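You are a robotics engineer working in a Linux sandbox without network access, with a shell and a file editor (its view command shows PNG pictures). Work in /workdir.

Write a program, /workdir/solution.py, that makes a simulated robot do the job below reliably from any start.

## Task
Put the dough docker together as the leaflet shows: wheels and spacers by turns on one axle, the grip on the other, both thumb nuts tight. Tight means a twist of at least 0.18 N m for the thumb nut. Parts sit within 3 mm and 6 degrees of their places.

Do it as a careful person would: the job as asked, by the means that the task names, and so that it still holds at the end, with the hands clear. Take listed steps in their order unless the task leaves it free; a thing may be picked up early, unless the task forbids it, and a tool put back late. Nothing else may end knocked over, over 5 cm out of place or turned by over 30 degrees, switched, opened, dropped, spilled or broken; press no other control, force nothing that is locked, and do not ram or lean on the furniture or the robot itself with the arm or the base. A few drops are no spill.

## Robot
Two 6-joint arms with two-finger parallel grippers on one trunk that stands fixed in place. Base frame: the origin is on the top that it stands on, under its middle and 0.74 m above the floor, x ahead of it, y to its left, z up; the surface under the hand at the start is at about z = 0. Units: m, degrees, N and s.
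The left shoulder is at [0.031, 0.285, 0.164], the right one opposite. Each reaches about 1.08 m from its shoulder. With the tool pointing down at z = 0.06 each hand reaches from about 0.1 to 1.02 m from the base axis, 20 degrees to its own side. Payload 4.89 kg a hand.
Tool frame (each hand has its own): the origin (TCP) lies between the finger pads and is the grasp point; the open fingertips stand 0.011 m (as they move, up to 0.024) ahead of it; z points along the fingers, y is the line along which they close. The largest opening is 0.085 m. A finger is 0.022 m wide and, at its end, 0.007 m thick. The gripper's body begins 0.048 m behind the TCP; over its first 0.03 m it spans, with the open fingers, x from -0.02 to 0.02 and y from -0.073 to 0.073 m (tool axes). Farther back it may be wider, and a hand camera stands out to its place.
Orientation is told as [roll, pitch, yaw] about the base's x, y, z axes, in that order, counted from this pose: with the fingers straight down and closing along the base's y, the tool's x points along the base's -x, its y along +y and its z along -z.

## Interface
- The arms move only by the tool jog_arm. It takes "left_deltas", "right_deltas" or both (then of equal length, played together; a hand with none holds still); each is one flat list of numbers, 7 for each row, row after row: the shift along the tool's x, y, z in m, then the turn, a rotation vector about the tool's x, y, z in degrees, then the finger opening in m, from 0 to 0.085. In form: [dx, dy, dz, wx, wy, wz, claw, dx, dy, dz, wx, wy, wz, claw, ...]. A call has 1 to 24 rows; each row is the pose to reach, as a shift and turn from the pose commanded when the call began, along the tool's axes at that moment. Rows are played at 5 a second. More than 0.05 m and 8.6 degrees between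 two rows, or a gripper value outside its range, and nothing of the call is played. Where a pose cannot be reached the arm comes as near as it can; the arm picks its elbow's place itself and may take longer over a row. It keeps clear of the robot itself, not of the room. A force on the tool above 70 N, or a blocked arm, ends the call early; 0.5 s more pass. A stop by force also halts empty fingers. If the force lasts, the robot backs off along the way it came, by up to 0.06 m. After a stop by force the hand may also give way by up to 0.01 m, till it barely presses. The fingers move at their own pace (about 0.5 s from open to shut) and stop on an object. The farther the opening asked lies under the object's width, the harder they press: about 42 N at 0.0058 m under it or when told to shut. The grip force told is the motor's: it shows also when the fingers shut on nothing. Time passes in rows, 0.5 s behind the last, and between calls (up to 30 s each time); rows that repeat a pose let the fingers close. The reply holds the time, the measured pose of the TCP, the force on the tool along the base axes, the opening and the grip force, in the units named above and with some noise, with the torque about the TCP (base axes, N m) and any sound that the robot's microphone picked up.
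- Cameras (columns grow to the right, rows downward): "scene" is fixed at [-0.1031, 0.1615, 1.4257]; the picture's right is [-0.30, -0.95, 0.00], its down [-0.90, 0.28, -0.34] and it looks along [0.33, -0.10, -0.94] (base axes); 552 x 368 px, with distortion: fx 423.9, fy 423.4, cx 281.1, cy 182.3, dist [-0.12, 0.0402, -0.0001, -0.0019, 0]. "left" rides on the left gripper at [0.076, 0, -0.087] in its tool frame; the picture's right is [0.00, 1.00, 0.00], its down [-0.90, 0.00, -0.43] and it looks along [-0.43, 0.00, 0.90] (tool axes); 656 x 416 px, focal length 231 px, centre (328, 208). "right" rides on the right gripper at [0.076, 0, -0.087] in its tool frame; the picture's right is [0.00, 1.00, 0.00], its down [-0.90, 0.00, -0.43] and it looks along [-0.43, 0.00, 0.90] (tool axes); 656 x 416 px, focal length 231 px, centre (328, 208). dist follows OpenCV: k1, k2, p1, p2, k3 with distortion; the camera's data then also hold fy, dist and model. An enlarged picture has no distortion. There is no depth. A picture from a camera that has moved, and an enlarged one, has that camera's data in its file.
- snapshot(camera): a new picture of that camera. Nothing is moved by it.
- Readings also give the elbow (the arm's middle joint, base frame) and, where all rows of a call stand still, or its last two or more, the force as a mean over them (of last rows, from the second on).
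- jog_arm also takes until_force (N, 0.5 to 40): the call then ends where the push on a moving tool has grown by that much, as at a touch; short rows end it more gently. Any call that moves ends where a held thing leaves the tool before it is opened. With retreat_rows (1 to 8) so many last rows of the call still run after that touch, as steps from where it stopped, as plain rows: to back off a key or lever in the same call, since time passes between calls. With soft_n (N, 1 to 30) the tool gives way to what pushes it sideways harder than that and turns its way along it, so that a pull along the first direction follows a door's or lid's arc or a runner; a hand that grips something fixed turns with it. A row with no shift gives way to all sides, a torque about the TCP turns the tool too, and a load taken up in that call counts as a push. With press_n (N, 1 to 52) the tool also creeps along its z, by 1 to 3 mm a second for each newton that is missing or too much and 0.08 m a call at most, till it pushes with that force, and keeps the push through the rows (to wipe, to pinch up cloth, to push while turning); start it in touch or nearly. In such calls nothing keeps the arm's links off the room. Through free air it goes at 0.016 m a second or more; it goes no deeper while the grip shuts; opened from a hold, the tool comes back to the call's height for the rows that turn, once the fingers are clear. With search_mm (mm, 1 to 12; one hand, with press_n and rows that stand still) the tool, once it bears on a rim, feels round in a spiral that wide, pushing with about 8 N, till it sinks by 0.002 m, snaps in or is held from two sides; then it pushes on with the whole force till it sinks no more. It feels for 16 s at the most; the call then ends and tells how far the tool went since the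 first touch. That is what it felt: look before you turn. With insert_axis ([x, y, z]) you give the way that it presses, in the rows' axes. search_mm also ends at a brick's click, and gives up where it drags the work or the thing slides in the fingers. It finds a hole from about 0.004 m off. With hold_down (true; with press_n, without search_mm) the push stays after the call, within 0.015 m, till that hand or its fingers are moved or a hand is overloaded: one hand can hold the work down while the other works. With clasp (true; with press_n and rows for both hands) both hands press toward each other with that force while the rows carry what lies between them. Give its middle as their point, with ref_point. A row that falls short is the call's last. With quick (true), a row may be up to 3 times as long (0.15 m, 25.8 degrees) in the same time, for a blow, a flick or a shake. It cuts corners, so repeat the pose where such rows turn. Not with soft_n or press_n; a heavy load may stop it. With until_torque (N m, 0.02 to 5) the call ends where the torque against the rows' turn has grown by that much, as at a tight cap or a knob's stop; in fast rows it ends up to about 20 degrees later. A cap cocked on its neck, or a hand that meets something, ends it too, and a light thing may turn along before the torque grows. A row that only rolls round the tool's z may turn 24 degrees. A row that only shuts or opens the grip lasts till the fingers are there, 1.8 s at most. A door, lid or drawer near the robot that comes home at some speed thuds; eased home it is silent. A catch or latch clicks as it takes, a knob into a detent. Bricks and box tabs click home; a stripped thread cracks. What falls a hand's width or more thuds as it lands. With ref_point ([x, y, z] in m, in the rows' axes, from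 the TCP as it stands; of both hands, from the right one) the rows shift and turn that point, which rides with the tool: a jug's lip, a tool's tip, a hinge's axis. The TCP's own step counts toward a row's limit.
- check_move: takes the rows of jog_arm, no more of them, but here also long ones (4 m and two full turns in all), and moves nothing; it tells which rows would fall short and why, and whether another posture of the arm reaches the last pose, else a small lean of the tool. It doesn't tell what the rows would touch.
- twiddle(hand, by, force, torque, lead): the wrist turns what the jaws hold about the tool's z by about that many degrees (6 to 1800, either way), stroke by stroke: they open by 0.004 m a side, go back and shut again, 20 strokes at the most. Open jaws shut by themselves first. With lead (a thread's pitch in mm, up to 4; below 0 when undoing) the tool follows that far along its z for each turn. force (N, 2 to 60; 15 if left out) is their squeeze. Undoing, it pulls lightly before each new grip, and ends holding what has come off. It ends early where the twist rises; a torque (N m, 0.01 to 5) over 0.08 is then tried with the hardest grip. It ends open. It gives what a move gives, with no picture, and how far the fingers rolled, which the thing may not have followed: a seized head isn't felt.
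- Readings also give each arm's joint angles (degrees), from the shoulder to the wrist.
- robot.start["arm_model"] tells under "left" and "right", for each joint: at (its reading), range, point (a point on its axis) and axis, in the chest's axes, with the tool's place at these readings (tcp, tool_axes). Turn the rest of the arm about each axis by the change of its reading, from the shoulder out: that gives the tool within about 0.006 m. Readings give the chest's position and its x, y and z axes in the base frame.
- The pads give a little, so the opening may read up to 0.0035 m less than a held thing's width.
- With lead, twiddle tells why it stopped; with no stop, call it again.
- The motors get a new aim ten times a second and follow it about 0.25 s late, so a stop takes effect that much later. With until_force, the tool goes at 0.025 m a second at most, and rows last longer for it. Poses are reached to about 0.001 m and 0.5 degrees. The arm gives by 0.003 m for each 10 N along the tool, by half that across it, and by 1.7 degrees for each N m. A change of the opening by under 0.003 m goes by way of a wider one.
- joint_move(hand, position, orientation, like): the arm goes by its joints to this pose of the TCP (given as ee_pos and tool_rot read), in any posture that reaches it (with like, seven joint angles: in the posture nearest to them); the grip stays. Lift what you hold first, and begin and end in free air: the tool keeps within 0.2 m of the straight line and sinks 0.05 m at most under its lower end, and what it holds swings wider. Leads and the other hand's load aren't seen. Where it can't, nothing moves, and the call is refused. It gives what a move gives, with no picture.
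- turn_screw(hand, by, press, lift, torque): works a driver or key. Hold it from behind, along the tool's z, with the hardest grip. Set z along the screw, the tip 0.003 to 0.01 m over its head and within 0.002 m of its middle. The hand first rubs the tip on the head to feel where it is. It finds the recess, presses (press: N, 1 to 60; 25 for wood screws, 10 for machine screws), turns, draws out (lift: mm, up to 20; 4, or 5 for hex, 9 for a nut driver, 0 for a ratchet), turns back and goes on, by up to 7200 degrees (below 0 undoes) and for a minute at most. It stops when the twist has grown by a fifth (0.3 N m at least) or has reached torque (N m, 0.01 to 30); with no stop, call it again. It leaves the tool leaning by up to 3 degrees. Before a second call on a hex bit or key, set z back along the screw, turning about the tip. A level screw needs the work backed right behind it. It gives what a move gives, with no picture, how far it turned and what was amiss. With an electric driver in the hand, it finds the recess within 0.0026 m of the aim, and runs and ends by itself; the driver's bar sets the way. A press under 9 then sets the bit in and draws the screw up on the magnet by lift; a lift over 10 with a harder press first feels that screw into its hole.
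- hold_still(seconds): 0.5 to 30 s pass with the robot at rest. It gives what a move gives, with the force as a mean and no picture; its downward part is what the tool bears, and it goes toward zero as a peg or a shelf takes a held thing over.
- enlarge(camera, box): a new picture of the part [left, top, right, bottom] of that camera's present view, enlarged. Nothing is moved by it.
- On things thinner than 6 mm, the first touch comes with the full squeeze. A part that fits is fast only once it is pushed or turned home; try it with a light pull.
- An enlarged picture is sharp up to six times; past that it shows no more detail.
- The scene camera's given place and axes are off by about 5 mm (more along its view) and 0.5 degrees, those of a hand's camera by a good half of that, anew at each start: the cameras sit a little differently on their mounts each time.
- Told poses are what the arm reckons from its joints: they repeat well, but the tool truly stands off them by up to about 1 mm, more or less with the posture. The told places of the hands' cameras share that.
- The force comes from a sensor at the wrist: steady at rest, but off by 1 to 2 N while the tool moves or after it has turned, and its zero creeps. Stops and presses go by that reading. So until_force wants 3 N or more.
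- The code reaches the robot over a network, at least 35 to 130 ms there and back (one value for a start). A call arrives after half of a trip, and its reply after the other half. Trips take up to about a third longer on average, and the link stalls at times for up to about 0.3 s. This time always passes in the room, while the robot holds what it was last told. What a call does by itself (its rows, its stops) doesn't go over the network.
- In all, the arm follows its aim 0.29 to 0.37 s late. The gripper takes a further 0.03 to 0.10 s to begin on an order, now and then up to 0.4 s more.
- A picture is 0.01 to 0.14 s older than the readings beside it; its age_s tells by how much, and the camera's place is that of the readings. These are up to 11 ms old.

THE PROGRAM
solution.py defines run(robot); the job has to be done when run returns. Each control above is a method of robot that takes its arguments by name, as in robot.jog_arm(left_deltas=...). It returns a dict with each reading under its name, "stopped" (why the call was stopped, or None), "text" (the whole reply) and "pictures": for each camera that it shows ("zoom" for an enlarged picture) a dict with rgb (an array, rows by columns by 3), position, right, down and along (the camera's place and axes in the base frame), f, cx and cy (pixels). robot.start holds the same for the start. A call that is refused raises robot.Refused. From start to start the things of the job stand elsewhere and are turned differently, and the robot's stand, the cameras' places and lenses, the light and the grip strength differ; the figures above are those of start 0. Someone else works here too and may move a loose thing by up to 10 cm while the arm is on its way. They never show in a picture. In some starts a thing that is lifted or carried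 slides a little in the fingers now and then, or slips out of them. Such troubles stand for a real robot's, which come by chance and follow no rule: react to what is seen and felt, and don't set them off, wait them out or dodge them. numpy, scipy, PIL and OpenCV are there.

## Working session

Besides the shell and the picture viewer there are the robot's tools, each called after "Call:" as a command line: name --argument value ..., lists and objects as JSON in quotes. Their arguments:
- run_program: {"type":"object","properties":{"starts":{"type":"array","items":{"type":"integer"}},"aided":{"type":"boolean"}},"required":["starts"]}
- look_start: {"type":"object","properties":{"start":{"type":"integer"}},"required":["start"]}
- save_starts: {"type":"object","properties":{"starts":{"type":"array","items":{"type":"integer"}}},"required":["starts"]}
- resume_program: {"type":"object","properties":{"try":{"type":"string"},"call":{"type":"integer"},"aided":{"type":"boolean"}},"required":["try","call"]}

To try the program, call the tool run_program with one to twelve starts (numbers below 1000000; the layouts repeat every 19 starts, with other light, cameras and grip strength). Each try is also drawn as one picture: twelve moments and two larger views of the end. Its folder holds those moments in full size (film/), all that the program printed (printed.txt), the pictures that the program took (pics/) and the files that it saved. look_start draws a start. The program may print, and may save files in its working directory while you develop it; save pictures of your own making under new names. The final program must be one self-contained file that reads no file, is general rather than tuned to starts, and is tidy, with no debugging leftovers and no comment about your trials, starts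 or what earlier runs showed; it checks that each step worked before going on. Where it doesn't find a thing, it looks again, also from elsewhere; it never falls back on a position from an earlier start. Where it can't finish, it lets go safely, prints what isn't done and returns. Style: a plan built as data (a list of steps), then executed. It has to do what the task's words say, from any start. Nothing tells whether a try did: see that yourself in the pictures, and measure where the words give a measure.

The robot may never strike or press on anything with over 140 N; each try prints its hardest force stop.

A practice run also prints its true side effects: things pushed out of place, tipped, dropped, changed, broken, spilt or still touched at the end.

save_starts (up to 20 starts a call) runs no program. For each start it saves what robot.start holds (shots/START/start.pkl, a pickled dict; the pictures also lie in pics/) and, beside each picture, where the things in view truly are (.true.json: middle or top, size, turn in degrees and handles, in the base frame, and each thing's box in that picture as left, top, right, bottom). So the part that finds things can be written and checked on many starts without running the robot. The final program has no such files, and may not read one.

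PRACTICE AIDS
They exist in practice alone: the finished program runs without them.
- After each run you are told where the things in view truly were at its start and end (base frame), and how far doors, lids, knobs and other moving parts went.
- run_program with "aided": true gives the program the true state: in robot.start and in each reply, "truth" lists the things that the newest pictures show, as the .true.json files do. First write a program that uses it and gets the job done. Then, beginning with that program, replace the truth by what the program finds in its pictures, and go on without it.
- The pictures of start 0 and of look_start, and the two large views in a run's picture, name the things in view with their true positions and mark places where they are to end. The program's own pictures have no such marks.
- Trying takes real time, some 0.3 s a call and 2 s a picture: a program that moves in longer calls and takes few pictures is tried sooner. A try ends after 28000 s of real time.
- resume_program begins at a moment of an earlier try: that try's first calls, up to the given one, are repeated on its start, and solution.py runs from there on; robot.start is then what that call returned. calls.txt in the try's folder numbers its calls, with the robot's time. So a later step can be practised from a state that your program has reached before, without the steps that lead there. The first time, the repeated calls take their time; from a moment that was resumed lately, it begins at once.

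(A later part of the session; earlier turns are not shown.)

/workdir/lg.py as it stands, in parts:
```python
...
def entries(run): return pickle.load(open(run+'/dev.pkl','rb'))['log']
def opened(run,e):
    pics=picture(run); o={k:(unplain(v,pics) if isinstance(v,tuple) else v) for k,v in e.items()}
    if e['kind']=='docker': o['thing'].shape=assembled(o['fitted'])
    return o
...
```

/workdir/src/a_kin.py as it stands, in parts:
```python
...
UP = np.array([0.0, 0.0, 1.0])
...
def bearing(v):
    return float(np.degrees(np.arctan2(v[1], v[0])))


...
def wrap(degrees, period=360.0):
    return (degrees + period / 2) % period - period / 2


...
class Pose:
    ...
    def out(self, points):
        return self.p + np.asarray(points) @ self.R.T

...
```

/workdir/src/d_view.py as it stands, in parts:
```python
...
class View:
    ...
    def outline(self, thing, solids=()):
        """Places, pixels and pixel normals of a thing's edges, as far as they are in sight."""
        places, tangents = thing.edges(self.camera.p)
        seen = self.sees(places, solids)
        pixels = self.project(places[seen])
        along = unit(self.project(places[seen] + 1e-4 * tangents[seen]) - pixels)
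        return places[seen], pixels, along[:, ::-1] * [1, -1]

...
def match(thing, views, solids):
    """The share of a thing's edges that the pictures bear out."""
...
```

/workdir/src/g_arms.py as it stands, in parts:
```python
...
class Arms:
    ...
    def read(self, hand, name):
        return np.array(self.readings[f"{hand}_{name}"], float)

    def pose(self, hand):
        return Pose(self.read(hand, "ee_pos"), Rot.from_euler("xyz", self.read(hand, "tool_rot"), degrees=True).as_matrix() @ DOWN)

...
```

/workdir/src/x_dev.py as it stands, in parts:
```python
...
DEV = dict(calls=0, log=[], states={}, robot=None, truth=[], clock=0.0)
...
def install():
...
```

```bash
cd /workdir; cat src/x_dev.py; cat lg.py; cat dv.py; ls runs | tail -12
```

```text
# ======== development only
import pickle, time, traceback, base64, zlib, sys
np.set_printoptions(suppress=True, linewidth=200, precision=1)
DEV = dict(calls=0, log=[], states={}, robot=None, truth=[], clock=0.0)
SHAPES = dict(wheel=WHEEL, spacer=SPACER, nut=NUT, grip=GRIP, plate=PLATE, frame=FRAME, board=BOARD, peg=PEG_BOARD)
TRUE_NAMES = {'wheel': 'spiked wheel', 'spacer': 'spacer', 'nut': 'thumb nut', 'grip': 'wooden grip', 'side plate': 'side plate', 'frame': 'docker frame', 'docker': 'docker frame'}
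def say(*a): print(f"   [{DEV['calls']} {DEV['clock']:.0f}s]", *a)
class Counted:
    def __init__(s, r): s.r = r; s.start = r.start; s.Refused = r.Refused
    def __getattr__(s, k):
        f = getattr(s.r, k)
        def g(**kw):
            DEV['calls'] += 1
            out = f(**kw); DEV['clock'] = out.get('clock', DEV['clock'])
            if out.get('truth'): DEV['truth'] = out['truth']
            if out.get('stopped') and 'until_force' not in kw and 'until_torque' not in kw: say('STOP', out['stopped'][:150])
            return out
        return g
def plain(x):
    if isinstance(x, Pose): return ('Pose', x.p, x.R)
    if isinstance(x, Thing): return ('Thing', plain(x.shape), plain(x.pose))
    if isinstance(x, Shape): return ('Shape', next((k for k, v in SHAPES.items() if v is x), 'docker'))
    if isinstance(x, Box): return ('Box', plain(x.pose), x.low, x.high)
    if isinstance(x, Cylinder): return ('Cylinder', plain(x.pose), x.radius, x.low, x.high)
    if isinstance(x, View): return ('View', DEV.setdefault('ids', {}).get(id(x.rgb)), x.focus, x.centre, plain(x.tool), plain(x.mount), x.opening, plain(x.screens))
    if isinstance(x, (list, tuple)): return ('list', [plain(v) for v in x])
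    if isinstance(x, dict): return ('dict', [(plain(k), plain(v)) for k, v in x.items()])
    return ('raw', x)
def unplain(x, pics=None):
    k = x[0]; u = lambda v: unplain(v, pics)
    if k == 'Pose': return Pose(x[1], x[2])
    if k == 'Thing': return Thing(u(x[1]), u(x[2]))
    if k == 'Shape': return SHAPES.get(x[1], FRAME)
    if k == 'Box': return Box(u(x[1]), x[2], x[3])
    if k == 'Cylinder': return Cylinder(u(x[1]), *x[2:])
    if k == 'View':
        v = View(dict(rgb=pics(x[1]), f=x[2], cx=x[3][0] + .5, cy=x[3][1] + .5), u(x[4]), u(x[5]), x[6]); v.screens = u(x[7]); v.call = x[1]; return v
    if k == 'list': return [u(v) for v in x[1]]
    if k == 'dict': return {(tuple(u(a)) if a[0] == 'list' else u(a)): u(b) for a, b in x[1]}
    return x[1]
def off_truth(thing):
    T = [t for t in DEV['truth'] if t['name'] == TRUE_NAMES.get(thing.shape.name)]
    if not T: return ''
    p = thing.pose.p + (0.0625 * UP if thing.shape.stands else 0)
    t = min(T, key=lambda t: np.linalg.norm(p - t['centre']))
    return f"err {(p - t['centre']) * 1000} ttilt {t['tilt']}"
def tell(thing): return f"{thing.shape.name} {thing.pose.p * 1000} tilt {angle(thing.axis, UP):.0f} yaw {bearing(thing.pose.R[:, 0]):.1f}"
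def record(kind, **kw):
    job = DEV.get('job')
    DEV['log'].append(dict(kind=kind, call=DEV['calls'], truth=DEV['truth'], fitted=plain(list(job.scene.fitted.values()) if job and job.scene else []), **{k: plain(v) for k, v in kw.items()}))
def hook(owner, name, after):
    f = owner[name] if isinstance(owner, dict) else getattr(owner, name)
    def g(*a, **k):
        out = f(*a, **k); after(out, *a, **k); return out
    if isinstance(owner, dict): owner[name] = g
    else: setattr(owner, name, g)
def h_view(v, *a, **k):
    DEV.setdefault('keep', []).append(v.rgb); DEV.setdefault('ids', {})[id(v.rgb)] = DEV['calls']
def h_stock(sure, scene, views, wanted):
    record('stock', views=views, things=[*scene.boards, *([scene.docker] if scene.docker else []), *scene.loose], furniture=scene.furniture)
    say('stock', sure, ' '.join(f"{t.shape.name[:2]}({t.pose.p[0]*1000:.0f},{t.pose.p[1]*1000:.0f},{t.pose.p[2]*1000:.0f})" for t in [scene.docker, *scene.loose] if t))
def h_inspect(views, job, hand, part):
    solids = job.scene.solids(part); record('inspect', views=views, thing=part, solids=solids)
    say('inspect', hand, tell(part), f'm {match(part, views, solids):.2f}', off_truth(part))
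def h_docker(views, job, hand, step, earlier=(), covers=()):
    d = job.scene.docker; solids = job.scene.solids(d) + list(covers); record('docker', views=views, thing=d, solids=solids)
    say('docker', len(views), job.scene.place(step).p[:2] * 1000, f'yaw {bearing(d.pose.R[:, 0]):.1f} z {d.pose.p[2]*1000:.1f} m {match(d, views[-1:], solids):.2f}', off_truth(d))
def h_hand(out, held, view):
    record('hand', views=[view.at_hand()], thing=out[0], before=held, solids=[])
    say('in hand', 'shift', (out[0].pose.p - held.pose.p) * 1000, 'turn', Rot.from_matrix(out[0].pose.R @ held.pose.R.T).as_rotvec(degrees=True), f'm {out[1]:.2f}')
def h_axle(out, part, views, solids):
    record('axle', views=views, thing=out[0], before=part, solids=solids)
    say('on axle', (out[0].pose.p - part.pose.p) * 1000, f'tilt {angle(out[0].axis, UP):.1f} m {out[1]:.2f}')
def h_take(hand, job, step):
    say('took', hand, f'lean {angle(job.held[hand].axis, -UP):.0f} from vertical {angle(job.taken.tool.R[:, 2], -UP):.0f} opening {job.arms.opening(hand)*1000:.1f} grip {job.arms.read(hand, "grasp_force")}')
def h_lower(z, job, hand, place, lowest, *a):
    r = job.arms; say(f'lowered to {z*1000:.1f} (lowest {lowest*1000:.1f}) off', ((r.pose(hand) @ job.held[hand].pose).p - place.p)[:2] * 1000, 'F', r.read(hand, 'ft_force'), 'touch' if r.readings['stopped'] else '')
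def snapshot_state(job):
    s = job.scene
    return dict(furniture=plain(s.furniture), boards=plain(s.boards), loose=plain(s.loose), docker=plain(s.docker.pose), fitted=plain({job.plan.index(k): v for k, v in s.fitted.items()}), mount=plain(job.arms.mount), claw=dict(job.arms.claw), offsets={h: list(v) for h, v in job.arms.offsets.items()})
RESUME = None
def install():
    hook(Arms, 'view', h_view); hook(Scene, 'take_stock', h_stock); hook(Job, 'inspect', h_inspect); hook(Job, 'see_docker', h_docker)
    hook(globals(), 'locate_in_hand', h_hand); hook(globals(), 'locate_on_axle', h_axle); hook(Job, 'take', h_take); hook(Job, 'lower', h_lower)
    def h_init(_, job, robot, plan):
        DEV['job'] = job
        if RESUME:
            st = pickle.loads(zlib.decompress(base64.b64decode(RESUME))); s = job.scene = Scene([]); DEV['calls'] += st['call']
            s.furniture, s.boards, s.loose, s.fitted = (unplain(st[k]) for k in ('furniture', 'boards', 'loose', 'fitted'))
            s.fitted = {plan[k]: v for k, v in s.fitted.items()}; s.docker = Thing(assembled(s.fitted.values()), unplain(st['docker']))
            job.arms.mount = unplain(st['mount']); job.arms.claw = st['claw']; job.arms.offsets = st['offsets']; job.stale = False
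            job.arms.robot.start = dict(pictures={h: dict(rgb=np.zeros((416, 656, 3)), f=st['focus'][h]) for h in HANDS})
        DEV['done'] = DEV['first'] = st['done'] if RESUME else 0
    hook(Job, '__init__', h_init)
    def h_step(ok, job, step, robot):
        if ok:
            DEV['done'] += 1
            DEV['states'][DEV['done']] = dict(snapshot_state(job), call=DEV['calls'], done=DEV['done'], focus={h: job.arms.robot.start['pictures'][h]['f'] for h in HANDS})
    hook(globals(), 'carry_out', h_step)
    inner = carry_out
    def limited(job, step, robot):
        k = job.plan.index(step)
        if k < DEV['first']: return True
        if STEPS and k >= DEV['first'] + STEPS: raise SystemExit
        return inner(job, step, robot)
    globals()['carry_out'] = limited
    def h_roll(stop, arms, hand, degrees, **k):
        if 'press_n' in k:
            P = arms.pose(hand); say(f"roll {degrees:.0f} press {k['press_n']}", P.p * 1000, f'yaw {bearing(-P.R[:, 0]):.1f} F', arms.read(hand, 'ft_force'), 'T', (arms.read(hand, 'ft_torque') * 100).round(), f'open {arms.opening(hand)*1000:.1f}', 'STOP' if stop else '',
              [(t['name'][:2], t['centre'], t['yaw']) for t in DEV['truth'] if t['name'] == 'docker frame' or (t['name'] == 'thumb nut' and np.linalg.norm(P.p - t['centre']) < .04)] or '')
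    hook(Arms, 'roll', h_roll)
STEPS = None
final_run = run
def run(robot):
    install(); t = time.time()
    try: final_run(Counted(robot))
    except SystemExit: pass
    except Exception: traceback.print_exc(file=sys.stdout)
    say(f'end; cpu {time.process_time():.0f} real {time.time() - t:.0f}')
    pickle.dump(dict(log=DEV['log'], states=DEV['states']), open('dev.pkl', 'wb'))
from dv import *
def picture(run):
    def get(call):
        f=[x for x in glob.glob(f'{run}/pics/{call:03d}_*.png')]
        return cv2.imread(f[0])[:,:,::-1].copy()
    return get
def entries(run): return pickle.load(open(run+'/dev.pkl','rb'))['log']
def opened(run,e):
    pics=picture(run); o={k:(unplain(v,pics) if isinstance(v,tuple) else v) for k,v in e.items()}
    if e['kind']=='docker': o['thing'].shape=assembled(o['fitted'])
    return o
def rawview(run,call,like):
    pic=json.load(open(glob.glob(f'{run}/pics/{call:03d}_*.json')[0])); return pic
def tile(v,things,solids,text,w=490):
    im=draw(v,things,solids,scale=w/v.rgb.shape[1],text=text); return cv2.resize(im,(w,int(w*416/656)))
if __name__=='__main__':
    ims=[]
    for a in sys.argv[1:]:
        run,calls=a.split(':'); run=glob.glob('runs/'+run.replace('_','_start'))[0]; L=entries(run)
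        for c in eval('['+calls+']'):
            E=[e for e in L if e['call']==c]
            if not E: im=cv2.resize(picture(run)(c)[:,:,::-1],(490,310),interpolation=cv2.INTER_AREA); cv2.putText(im,f'{run[-2:]} {c} raw',(3,14),0,.45,(0,255,255)); ims.append(im)
            for e in E:
                o=opened(run,e); v=o['views'][-1]
                ims.append(tile(v,[o['thing']],o['solids'],f"{run[-2:]} {c} {e['kind']} n{len(v.outline(o['thing'],o['solids'])[0])} m{match(o['thing'],[v],o['solids']):.2f}"))
    sheet(ims,3)
import pickle,sys,time,glob,json
for f in sorted(glob.glob('/workdir/src/[a-x]_*.py')): exec(compile(open(f).read(),f,'exec'))
np.set_printoptions(suppress=True,linewidth=170,precision=2)
def cam_axes(pic): return Rot.from_matrix(np.array([pic['right'],pic['down'],pic['along']]).T).as_matrix()
def mkview(s,mount=CAMERA_MOUNT):
    return View(s['pic'],Pose(s['pose'][0],cam_axes(s['pic'])@CAMERA_MOUNT.R.T),mount,s['opening'])
def draw(view,things,solids=(),scale=1,crop=None,text=''):
    im=cv2.resize(view.rgb[:,:,::-1],None,fx=scale,fy=scale,interpolation=cv2.INTER_CUBIC)
    for t in things:
        _,px,n=view.outline(t,solids)
        for p in px: cv2.circle(im,tuple(np.round(((p+.5)*scale-.5)*16).astype(int).tolist()),14,(0,255,0),-1,cv2.LINE_AA,4)
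    if crop is not None:
        c=(view.project(things[0].pose.p if crop is True else crop)+.5)*scale; r=things[0].shape.size*1.35/view.grain(things[0].pose.p)*scale
        k=320/(2*r); im=cv2.warpAffine(im,np.array([[k,0,160-k*c[0]],[0,k,160-k*c[1]]]),(320,320),flags=cv2.INTER_CUBIC if k>1 else cv2.INTER_AREA)
    cv2.putText(im,text,(3,14),0,.45,(0,255,255)); return im
def sheet(ims,cols,out='tmp/m1.png'):
    ims=list(ims)
    while len(ims)%cols: ims.append(ims[0]*0)
    cv2.imwrite(out,np.vstack([np.hstack(ims[k:k+cols]) for k in range(0,len(ims),cols)]))
def load(run, tags=('survey','cal')):
    S=pickle.load(open(run+'/views.pkl','rb')); out={}
    for s in S:
        if s['pic']['rgb'].ndim<3: s['pic']['rgb']=cv2.imdecode(s['pic']['rgb'],1)
    for h in HANDS:
        mine=[s for s in S if s['hand']==h]
        cal=[s for s in mine if s['tag'] in tags]
        off=np.mean([s['pic']['position']-s['pose'][0]-cam_axes(s['pic'])@CAMERA_MOUNT.R.T@CAMERA_MOUNT.p for s in (cal or mine)],axis=0) if mine else 0
        for s in mine:
            R=cam_axes(s['pic'])@CAMERA_MOUNT.R.T
            s['view']=View(s['pic'],Pose(s['pic']['position']-off-R@CAMERA_MOUNT.p,R),CAMERA_MOUNT,s['opening'])
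        if cal:
            m,pts=calibrate([s['view'] for s in cal]); out[h]=(m,pts)
            for s in mine: s['view'].mount=m
    return S,out
NAMES={'spiked wheel':WHEEL,'spacer':SPACER,'thumb nut':NUT,'wooden grip':GRIP,'side plate':PLATE,'docker frame':FRAME,'drying board':BOARD}
def from_truth(T):
    out=[]
    for t in T:
        sh=NAMES.get(t['name'])
        if sh is None: continue
        c=np.array(t['centre'],float)
        if sh in (FRAME,BOARD): c[2]=0
        th=Thing(sh,upright(c,t['yaw'])); th.tilt=t['tilt']; out.append(th)
    return out
def truth_of(start): return json.load(open(f'/workdir/shots/{start%19}/pics/000_scene.true.json'))
def leaflet_solids(T):
    L=[t for t in T if 'leaflet' in t['name']][0]
    P=upright(at_height(L['centre'],0),L['yaw']+90)
    slope=np.degrees(np.arctan2(.265,.193))
    return [Box(P@Pose(np.array([-.0965,0,0]),turn([0,1,0],-slope)),(0,-.21,-.1),(.33,.21,0)),Box(P,(.0965,-2,0),(1,2,2))]
def true_world(T):
    things=from_truth(T)
    boards=[t for t in things if t.shape is BOARD]
    for b in boards:
        if b.pose.p[1]<0: b.shape=PEG_BOARD
        b.pose=b.pose@upright([0,0,0],0)
    return things
import os
def cached(run):
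    f='/workdir/tmp/'+run.replace('/','_')+'.cal'
    if os.path.exists(f):
        c=pickle.load(open(f,'rb')); S,_=load(run,tags=())
        for h in HANDS:
            cal=[s for s in S if s['hand']==h]
            for s in cal: s['view'].mount=Pose(*c[h][0])
        return S,{h:(Pose(*c[h][0]),c[h][1]) for h in HANDS}
    S,c=load(run); pickle.dump({h:((m.p,m.R),p) for h,(m,p) in c.items()},open(f,'wb')); return S,c
RUNS=['runs/011_start38']+sorted(glob.glob('runs/012_*'))
012_start45
012_start46
012_start49
012_start54
012_start56
013_start57
014_start58
014_start59
014_start64
014_start69
014_start75
014_start76
```

```bash
cd /workdir; for r in 58 69; do ls runs/014_start$r; ls runs/014_start$r/pics | wc -l; ls runs/014_start$r/pics | tail -4; tail -45 runs/014_start$r/printed.txt | cut -c1-200; done; tail -5 runs/014_start58/calls.txt | cut -c1-300
```

```text
calls.txt
dev.pkl
film
film.png
pics
printed.txt
solution.py
280
495_zoom.json
495_zoom.png
498_zoom.json
498_zoom.png
   [358 507s] docker 1 [263.4  40.6] yaw 163.8 z 0.7 m 0.78 err [ 0.3 -1.   0.2] ttilt 0
   [358 507s] on axle [ 0.   0.1 -0.2] tilt 0.2 m 0.67
done, slide on: wheel, wheel axle, 92 mm up
   [367 519s] inspect right grip [ 404.6 -249.8   63.8] tilt 0 yaw -6.2 m 0.97 err [ 0.6  0.2 -0.2] ttilt 0
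   [375 532s] took right lean 0 from vertical 0 opening 29.6 grip 34.7
   [378 536s] docker 1 [171.6  68.2] yaw 163.9 z 0.2 m 0.77 err [ 0.7 -0.  -0.3] ttilt 0
   [381 539s] in hand shift [ 0.7  0.1 -1.3] turn [-0.  -0.2 -0.2] m 0.79
   [382 539s] docker 2 [171.6  68. ] yaw 164.0 z -0.2 m 0.76 err [ 0.7 -0.2 -0.7] ttilt 0
   [386 551s] lowered to 6.8 (lowest 5.0) off [0.4 0.9] F [0.1 0.1 0.4] touch
   [387 551s] docker 1 [171.9  69.2] yaw 163.2 z 0.6 m 0.80 err [-0.2  0.3  0.1] ttilt 0
   [390 554s] docker 1 [172.1  69.1] yaw 163.2 z 0.3 m 0.82 err [ 0.1  0.2 -0.2] ttilt 0
   [390 554s] on axle [ 0.1 -0.1  0.7] tilt 0.3 m 0.69
done, slide on: grip, grip axle, 5 mm up
   [397 561s] inspect right side plate [ 391.1 -147.4   27.1] tilt 0 yaw -88.1 m 0.96 err [ 0.1 -0.4  0.1] ttilt 0
   [405 573s] took right lean 0 from vertical 0 opening 40.0 grip 35.0
   [408 579s] docker 1 [218.6  55.2] yaw 163.0 z -0.2 m 0.69 err [ 0.6  0.2 -0.7] ttilt 0
   [411 582s] in hand shift [ 0.2  0.  -0. ] turn [-0.1  0.1 -0.2] m 0.83
   [412 582s] docker 2 [218.5  55.2] yaw 163.2 z -0.2 m 0.63 err [ 0.5  0.2 -0.7] ttilt 0
   [415 587s] lowered to 109.7 (lowest 109.0) off [-0.5  0.7] F [ 0.5  0.1 -0.3] touch
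   [416 587s] docker 1 [218.3  55.3] yaw 163.1 z 0.7 m 0.65 err [0.3 0.3 0.2] ttilt 0
   [419 590s] docker 1 [218.4  55.1] yaw 163.1 z 0.6 m 0.78 err [0.4 0.1 0.1] ttilt 0
   [419 590s] on axle [-0.3  0.5  0. ] tilt 0.2 m 0.87
done, slide on: side plate, axles, 109 mm up
   [426 597s] inspect right nut [ 283.  -173.    19.9] tilt 0 yaw 9.4 m 0.97 err [ 1.   0.  -0.1] ttilt 0
   [434 607s] took right lean 0 from vertical 0 opening 26.0 grip 34.7
   [437 610s] docker 1 [264.6  42.1] yaw 163.3 z 0.9 m 0.87 err [0.6 0.9 0.4] ttilt 0
   [440 612s] in hand shift [-0.   0.6 -0.2] turn [-0.3  0.8  0. ] m 0.97
   [441 612s] docker 2 [264.   41.6] yaw 163.3 z 0.8 m 0.77 err [0.1 0.4 0.3] ttilt 0
   [444 617s] lowered to 122.9 (lowest 114.0) off [0.1 0.4] F [ 0.3 -0.2 -0.3] touch
screw on: nut, wheel axle, 114 mm up: the nut caught at 123 mm
   [448 620s] docker 1 [265.   42.6] yaw 163.6 z 0.6 m 0.86 err [1.  0.2 0.1] ttilt 0
   [451 623s] in hand shift [ 0.   0.1 -0. ] turn [-0.2  0.7 -0.1] m 0.97
   [452 623s] docker 2 [264.6  41.9] yaw 163.6 z 1.0 m 0.80 err [ 0.6 -0.5  0.5] ttilt 0
   [455 627s] lowered to 119.6 (lowest 114.0) off [0.3 0. ] F [-0.2 -0.9  0.7] touch
   [456 627s] docker 1 [264.5  42. ] yaw 163.7 z 1.3 m 0.88 err [ 0.4 -0.5  0.8] ttilt 0
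   [459 630s] docker 1 [264.5  42.3] yaw 163.6 z 1.0 m 0.88 err [ 0.4 -0.2  0.5] ttilt 0
   [459 630s] on axle [-0.1 -0.7  4.6] tilt 1.4 m 0.95
screw on: nut, wheel axle, 114 mm up: no way to the nut
screw on: nut, wheel axle, 114 mm up: no way to the nut
screw on: nut, wheel axle, 114 mm up: no way to the nut
screw on: nut, wheel axle, 114 mm up: no way to the nut
screw on: nut, wheel axle, 114 mm up: no way to the nut
NOT done, screw on: nut, wheel axle, 114 mm up
NOT done, screw on: nut, grip axle, 114 mm up
   [466 638s] end; cpu 202 real 759
calls.txt
dev.pkl
film
film.png
pics
printed.txt
solution.py
212
369_zoom.json
369_zoom.png
372_zoom.json
372_zoom.png
   [236 326s] lowered to 92.1 (lowest 92.0) off [-0.2  0.6] F [0.3 0.4 2.3] 
   [237 326s] docker 1 [259.  -79.3] yaw 93.2 z 0.9 m 0.75 err [-0.7 -0.4  0.4] ttilt 0
   [240 330s] docker 1 [259.2 -79.2] yaw 93.2 z 0.8 m 0.77 err [-0.5 -0.3  0.3] ttilt 0
   [240 330s] on axle [ 0.   0.3 -0.9] tilt 0.6 m 0.68
done, slide on: wheel, wheel axle, 92 mm up
   [249 341s] inspect right grip [ 300.1 -291.8   63.3] tilt 0 yaw 102.4 m 0.91 err [ 0.1  0.2 -0.7] ttilt 0
   [257 354s] took right lean 0 from vertical 0 opening 29.5 grip 45.2
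   [260 359s] docker 1 [253.4  17.2] yaw 93.4 z -0.4 m 0.71 err [-0.8  0.2 -0.9] ttilt 0
   [263 362s] in hand shift [-0.8 -0.2  0.1] turn [-0.2  0.3 -0.1] m 0.68
   [264 362s] docker 2 [253.5  17.1] yaw 93.3 z -0.4 m 0.65 err [-0.8  0.2 -0.9] ttilt 0
   [268 374s] lowered to 4.7 (lowest 5.0) off [ 1.2 -0.2] F [0.9 0.2 1.8] 
   [269 374s] docker 1 [255.   17.2] yaw 92.5 z -0.2 m 0.39 err [ 0.1  0.3 -0.7] ttilt 0
   [272 378s] docker 1 [254.7  17.5] yaw 92.7 z -0.6 m 0.50 err [-0.   0.5 -1.1] ttilt 0
   [272 378s] on axle [-0.2 -0.3 -0.7] tilt 0.3 m 0.62
done, slide on: grip, grip axle, 5 mm up
   [279 384s] inspect right side plate [ 439.3 -214.6   27.4] tilt 0 yaw -90.0 m 0.74 err [-0.7  0.4  0.4] ttilt 0
   [289 396s] took right lean 0 from vertical 0 opening 40.1 grip 44.1
   [292 401s] docker 1 [257.5 -31. ] yaw 92.4 z -0.8 m 0.62 err [ 0.5  0.  -1.3] ttilt 0
   [295 404s] in hand shift [-0.1  0.2  0.1] turn [-0.1  0.  -0.3] m 0.77
   [296 404s] docker 2 [257.5 -31. ] yaw 92.4 z -1.0 m 0.42 err [ 0.5 -0.  -1.5] ttilt 0
   [299 409s] lowered to 109.6 (lowest 109.0) off [-0.2 -0.3] F [-0.3 -0.3  2.9] 
   [300 409s] docker 1 [259.1 -31. ] yaw 95.2 z 0.8 m 0.47 err [ 2.1 -0.   0.3] ttilt 0
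   [303 413s] docker 1 [259.2 -30.7] yaw 95.1 z -0.0 m 0.60 err [ 2.2  0.3 -0.5] ttilt 0
   [303 413s] on axle [-0.1 -0.1  1.5] tilt 0.8 m 0.32
   [306 416s] docker 1 [256.7 -29.9] yaw -87.9 z -1.4 m 0.37 err [-0.3  1.1 -1.9] ttilt 0
   [306 416s] on axle [ 0.4 -0.8  2.3] tilt 0.2 m 0.59
done, slide on: side plate, axles, 109 mm up
   [313 421s] inspect right nut [ 400.6 -109.2    8.4] tilt 0 yaw -2.7 m 0.92 err [-0.4 -0.2  0.4] ttilt 0
   [321 432s] took right lean 0 from vertical 0 opening 25.9 grip 44.4
   [324 435s] docker 1 [259.8 -78.9] yaw 92.7 z 1.3 m 0.83 err [0.5 0.1 0.8] ttilt 0
   [327 438s] in hand shift [-0.8 -0.5  0.9] turn [ 0.1  0.5 -0.2] m 0.84
   [328 438s] docker 2 [259.1 -79.4] yaw 92.8 z 0.4 m 0.61 err [-0.3 -0.4 -0.1] ttilt 0
   [331 442s] lowered to 118.8 (lowest 114.0) off [ 0.2 -0.2] F [-0.3  0.2  0.7] touch
   [332 442s] docker 1 [256.7 -81.4] yaw 91.4 z 3.0 m 0.52 err [-1.5 -2.4  2.5] ttilt 0
   [335 445s] docker 1 [257.2 -79.4] yaw 91.8 z 0.5 m 0.67 err [-0.3 -0.4  0. ] ttilt 0
   [335 445s] on axle [0.9 0.1 3.9] tilt 1.5 m 0.76
screw on: nut, wheel axle, 114 mm up: no way to the nut
screw on: nut, wheel axle, 114 mm up: no way to the nut
screw on: nut, wheel axle, 114 mm up: no way to the nut
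screw on: nut, wheel axle, 114 mm up: no way to the nut
screw on: nut, wheel axle, 114 mm up: no way to the nut
screw on: nut, wheel axle, 114 mm up: no way to the nut
NOT done, screw on: nut, wheel axle, 114 mm up
NOT done, screw on: nut, grip axle, 114 mm up
   [343 453s] end; cpu 115 real 551
462 632.2 s check_move
463 632.7 s check_move
464 633.2 s check_move
465 633.4 s check_move
466 637.5 s jog_arm
```

```bash
cd /workdir; for r in 58 69 76 64; do echo $r $(grep -c -E "snapshot|enlarge" runs/014_start$r/calls.txt) $(ls runs/014_start$r/pics/*.png | wc -l) $(wc -l < runs/014_start$r/calls.txt); done; ls runs/014_start58/pics/*.png | xargs -n1 basename | tr '\n' ' ' | cut -c1-900; echo; grep -E "snapshot|enlarge" runs/014_start58/calls.txt | awk '{printf "%s ",$1}' | cut -c1-400; du -sh runs/014_start58; df -h /workdir | tail -1
```

```text
58 137 140 466
69 103 106 343
76 137 140 456
64 217 220 709
000_left.png 000_right.png 000_scene.png 003_left.png 004_right.png 007_left.png 008_right.png 010_left.png 011_right.png 014_left.png 015_right.png 017_left.png 018_right.png 020_left.png 021_right.png 027_left.png 028_zoom.png 032_zoom.png 035_zoom.png 045_zoom.png 049_zoom.png 050_zoom.png 056_zoom.png 059_zoom.png 066_right.png 067_zoom.png 070_zoom.png 074_zoom.png 088_left.png 091_left.png 095_left.png 098_left.png 101_left.png 105_left.png 110_right.png 114_right.png 117_right.png 120_right.png 124_right.png 127_right.png 131_right.png 132_zoom.png 135_zoom.png 138_zoom.png 148_zoom.png 151_zoom.png 152_zoom.png 158_zoom.png 161_zoom.png 167_left.png 168_zoom.png 171_zoom.png 174_zoom.png 183_zoom.png 186_zoom.png 187_zoom.png 193_zoom.png 196_zoom.png 202_right.png 203_zoom.png 206_zoom.png 209_zoom.png 222_left.png 225_left.png 229_left.png 232_left.png 235_left.png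 238_left.png

3 4 6 7 9 10 12 13 15 16 18 19 24 25 28 31 39 42 43 48 51 56 57 60 63 75 78 81 84 87 90 95 98 101 104 107 110 113 114 117 120 128 131 132 137 140 145 146 149 152 160 163 164 169 172 177 178 181 184 196 199 202 205 208 211 216 219 222 225 228 231 236 237 240 243 251 254 255 260 263 266 267 270 273 281 284 285 289 292 297 298 301 304 312 315 316 320 325 330 331 334 337 345 348 349 353 358 363 364 36
52M	runs/014_start58
/dev/vda        252G  2.3G   79G   3% /
```

```bash
cd /workdir; python3 - <<'P'
import re
s=open('lg.py').read()
s=s.replace('''    def get(call):
        f=[x for x in glob.glob(f'{run}/pics/{call:03d}_*.png')]
        return cv2.imread(f[0])[:,:,::-1].copy()
''','''    calls=[int(l.split()[0]) for l in open(run+'/calls.txt') if 'snapshot' in l or 'enlarge' in l]
    files=sorted((f for f in glob.glob(run+'/pics/*.png') if '/000_' not in f),key=lambda f:int(f.split('/')[-1].split('_')[0]))
    table=dict(zip(calls[::-1],files[::-1]))
    def get(call): return cv2.imread(table[call])[:,:,::-1].copy()
''')
open('lg.py','w').write(s)
s=open('src/x_dev.py').read()
s=s.replace('''def say(*a): print(f"   [{DEV['calls']} {DEV['clock']:.0f}s]", *a)
''','''import builtins
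def say(*a):
    with open('log.txt', 'a') as f: builtins.print(f"[{DEV['calls']} {DEV['clock']:.0f}s]", *a, file=f)
def told(*a):
    say('>>>', *a)
    if not str(a[0]).startswith('done'): builtins.print(DEV['calls'], *a)
''')
s=s.replace("def install():\n","def install():\n    globals()['print'] = told\n")
s=s.replace("            if out.get('stopped') and","            if k == 'check_move' and any('fall short' in key and val for key, val in out.items()): say('CHECK', out['text'][:600])\n            if out.get('stopped') and")
s=s.replace("""    say(f'end; cpu {time.process_time():.0f} real {time.time() - t:.0f}')""","""    told(f'end after {DEV.get("done")} steps; sim {DEV["clock"]:.0f} cpu {time.process_time():.0f} real {time.time() - t:.0f}')""")
s=s.replace("except Exception: traceback.print_exc(file=sys.stdout)","except Exception: told(traceback.format_exc())")
open('src/x_dev.py','w').write(s)
P
python3 lg.py 014_69:296,300,303,306,332,335 && echo ok
```

```text
ok
```

View /workdir/tmp/m1.png

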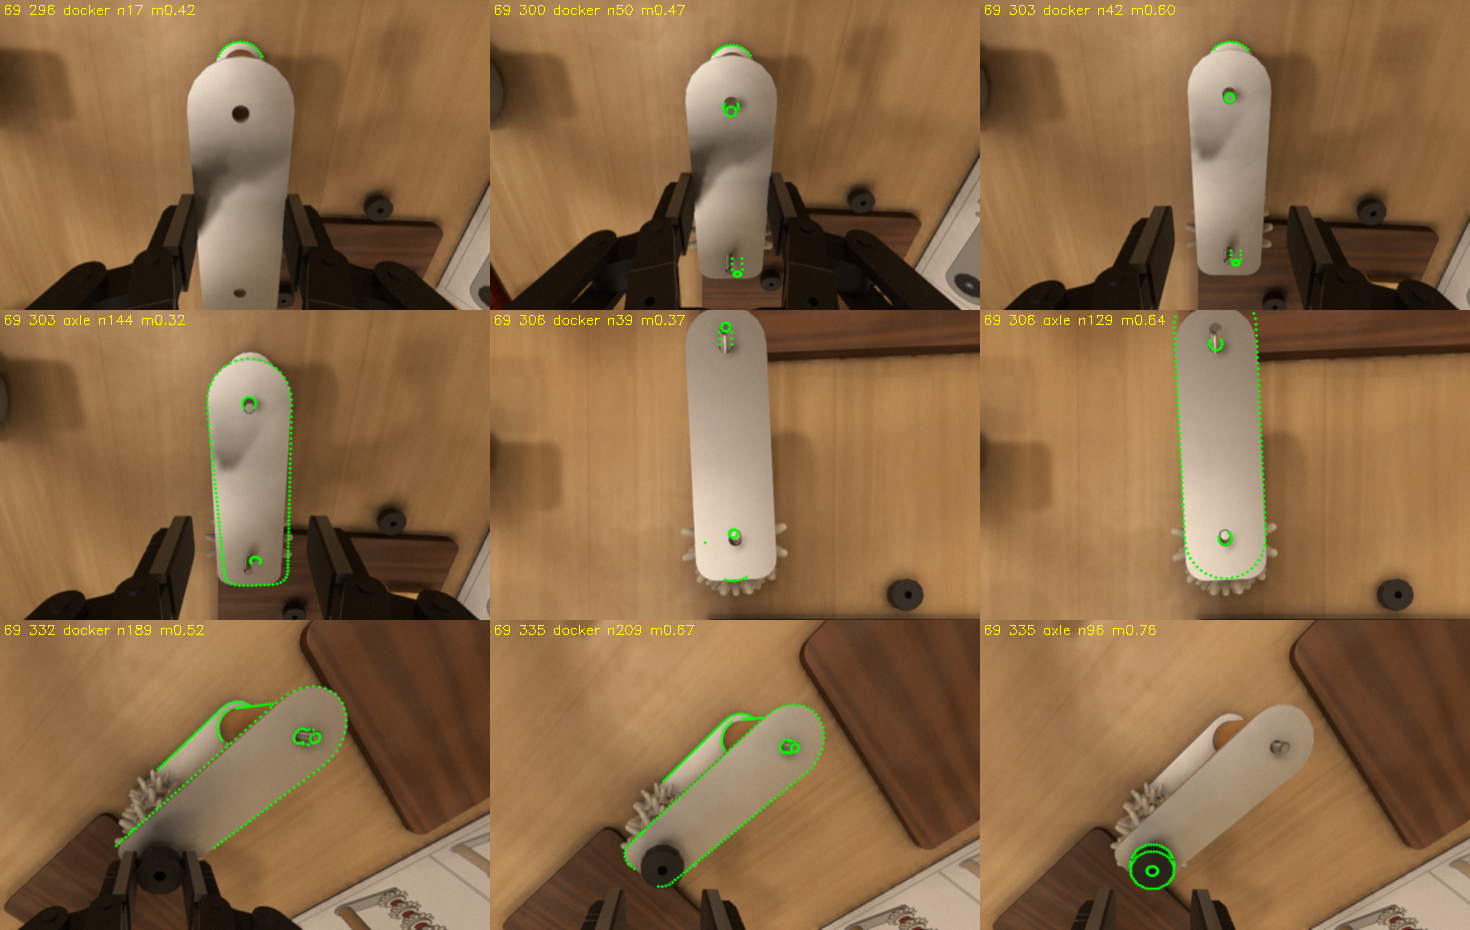

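```bash
cd /workdir; cat > t9.py <<'P'
from lg import *
rows=[]
for run in sorted(glob.glob('runs/014_*')):
    for e in entries(run):
        if e['kind']!='docker': continue
        o=opened(run,e); v=o['views'][-1]; d=o['thing']
        T=[t for t in e['truth'] if t['name']=='docker frame']
        if not T: continue
        n=len(v.outline(d,o['solids'])[0]); m=match(d,[v],o['solids'])
        err=(d.pose.p+.0625*UP-T[0]['centre'])*1000
        rows.append((n,m,np.hypot(*err[:2]),wrap(bearing(d.pose.R[:,0])-T[0]['yaw'],180),err[2],len(o['views']),int(run[-2:]),e['call'],len(o['fitted'])))
R=np.array(rows); pickle.dump(R,open('tmp/t9.pkl','wb'))
for lo,hi in ((0,40),(40,60),(60,80),(80,100),(100,130),(130,170),(170,230),(230,999)):
    k=(R[:,0]>=lo)&(R[:,0]<hi)
    if k.any(): print(lo,hi,k.sum(),'match',np.percentile(R[k,1],[0,10,50]),'err',np.percentile(R[k,2],[50,90,100]),'yaw',np.percentile(abs(R[k,3]),[50,90,100]),'z',np.percentile(R[k,4],[0,10,50,90,100]))
print(R[R[:,2]>1.4])
P
time python3 t9.py
```

```text
0 40 5 match [0.37 0.39 0.44] err [0.84 1.36 1.51] yaw [0.57 0.76 0.85] z [-1.86 -1.72 -0.93 -0.77 -0.71]
40 60 9 match [0.47 0.49 0.62] err [0.42 2.09 2.25] yaw [0.16 2.16 2.21] z [-0.54 -0.52  0.07  0.33  0.57]
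60 80 2 match [0.69 0.69 0.7 ] err [0.41 0.42 0.43] yaw [0.59 0.65 0.67] z [-0.09 -0.03  0.22  0.46  0.52]
80 100 17 match [0.58 0.65 0.73] err [0.59 1.01 1.16] yaw [0.16 0.4  0.45] z [-1.04 -0.84  0.13  0.55  0.61]
100 130 16 match [0.59 0.61 0.68] err [0.65 0.95 1.15] yaw [0.24 0.44 0.57] z [-1.33 -0.46  0.01  0.45  0.63]
130 170 39 match [0.52 0.57 0.74] err [0.67 1.17 1.59] yaw [0.21 0.47 0.62] z [-0.7  -0.32  0.28  0.62  0.85]
170 230 62 match [0.43 0.57 0.72] err [0.54 1.07 2.86] yaw [0.26 0.47 0.61] z [-1.36 -0.59 -0.02  0.44  2.52]
230 999 64 match [0.37 0.63 0.75] err [0.63 0.88 1.19] yaw [0.28 0.53 0.76] z [-1.03 -0.59 -0.09  0.35  0.66]
[[136.     0.74   1.59   0.12   0.5    1.    58.   260.     3.  ]
 [ 50.     0.47   2.05   2.21   0.27   1.    69.   300.     8.  ]
 [ 42.     0.6    2.25   2.14  -0.54   1.    69.   303.     8.  ]
 [189.     0.52   2.86  -0.59   2.52   1.    69.   332.     9.  ]
 [ 31.     0.44   1.51  -0.63  -0.86   1.    75.   303.     4.  ]]
real	0m18.383s
user	0m17.863s
sys	0m0.481s
```

```bash
cd /workdir; for r in 76 59 64 75; do echo == $r; grep -v -E "^   \[|^done" runs/014_start$r/printed.txt | sort | uniq -c | cut -c1-160; done; grep -B6 -m2 "frame is not where" runs/014_start59/printed.txt | cut -c1-170;  grep -B4 -m1 "frame is not where" runs/014_start75/printed.txt | cut -c1-170
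```

```text
== 76
      1 NOT done, screw on: nut, grip axle, 114 mm up
      1 NOT done, screw on: nut, wheel axle, 114 mm up
      1 NOT done, slide on: side plate, axles, 109 mm up
      4 slide on: side plate, axles, 109 mm up: no way to grasp the side plate
      1 slide on: side plate, axles, 109 mm up: the frame is not where it was
      1 slide on: side plate, axles, 109 mm up: the right hand was stopped: stopped in row 5 (right hand): the held thing left the tool; the commanded pose is n
      1 slide on: wheel, wheel axle, 34 mm up: the left hand was stopped: stopped in row 12 (left hand): the held thing left the tool; the commanded pose is now
== 59
      1 NOT done, screw on: nut, grip axle, 114 mm up
      1 NOT done, screw on: nut, wheel axle, 114 mm up
      1 NOT done, slide on: grip, grip axle, 5 mm up
      1 NOT done, slide on: side plate, axles, 109 mm up
      1 NOT done, slide on: wheel, wheel axle, 92 mm up
      5 slide on: wheel, wheel axle, 92 mm up: the frame is not where it was
      1 slide on: wheel, wheel axle, 92 mm up: the left hand was stopped: stopped in row 15 (left hand): the held thing left the tool; the commanded pose is now
== 64
      1 NOT done, screw on: nut, grip axle, 114 mm up
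      1 NOT done, screw on: nut, wheel axle, 114 mm up
      1 NOT done, slide on: side plate, axles, 109 mm up
      5 slide on: side plate, axles, 109 mm up: the frame is not where it was
      1 slide on: side plate, axles, 109 mm up: the frame was not found
      2 slide on: wheel, wheel axle, 34 mm up: the frame is not where it was
== 75
      1 NOT done, screw on: nut, grip axle, 114 mm up
      1 NOT done, screw on: nut, wheel axle, 114 mm up
      1 NOT done, slide on: grip, grip axle, 5 mm up
      1 NOT done, slide on: side plate, axles, 109 mm up
      1 NOT done, slide on: wheel, wheel axle, 92 mm up
      1 slide on: wheel, wheel axle, 63 mm up: the wheel has been moved
      6 slide on: wheel, wheel axle, 92 mm up: the frame is not where it was
   [209 309s] on axle [-0.1  0.2  0.1] tilt 0.5 m 0.52
done, slide on: spacer, wheel axle, 79 mm up
   [218 320s] inspect left wheel [167.6 345.7  15.3] tilt 25 yaw 10.7 m 0.78 err [-0.4 -0.3  0.3] ttilt 25
   [226 331s] took left lean 60 from vertical 37 opening 58.8 grip 43.5
   [229 335s] docker 1 [ 98.6 170.3] yaw -94.0 z 0.3 m 0.79 err [ 0.3  0.5 -0.2] ttilt 0
   [232 338s] in hand shift [ 0.6 -0.2  0.4] turn [1.1 0.  0.9] m 0.81
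slide on: wheel, wheel axle, 92 mm up: the frame is not where it was
   [271 376s] stock True do(95,122,-0) gr(393,-236,64) si(394,-135,28) nu(355,5,8) nu(304,-156,20)
   [276 410s] docker 1 [ 98.6 170.1] yaw -94.0 z 0.2 m 0.80 err [ 0.2  0.2 -0.3] ttilt 0
   [279 414s] in hand shift [ 0.  -0.  -0.1] turn [ 0.2 -0.1  0.2] m 0.83
slide on: wheel, wheel axle, 92 mm up: the frame is not where it was
   [346 519s] inspect left wheel [225.2 441.5  16.6] tilt 30 yaw 24.5 m 0.73 err [ 0.2 -0.5  0.6] ttilt 30
   [355 532s] took left lean 60 from vertical 34 opening 58.9 grip 22.5
   [358 536s] docker 1 [342.9 195.4] yaw -47.5 z 0.7 m 0.80 err [ 0.3 -0.   0.2] ttilt 0
   [361 540s] in hand shift [0.3 0.4 0.4] turn [-0.   1.1 -0. ] m 0.77
slide on: wheel, wheel axle, 92 mm up: the frame is not where it was
```

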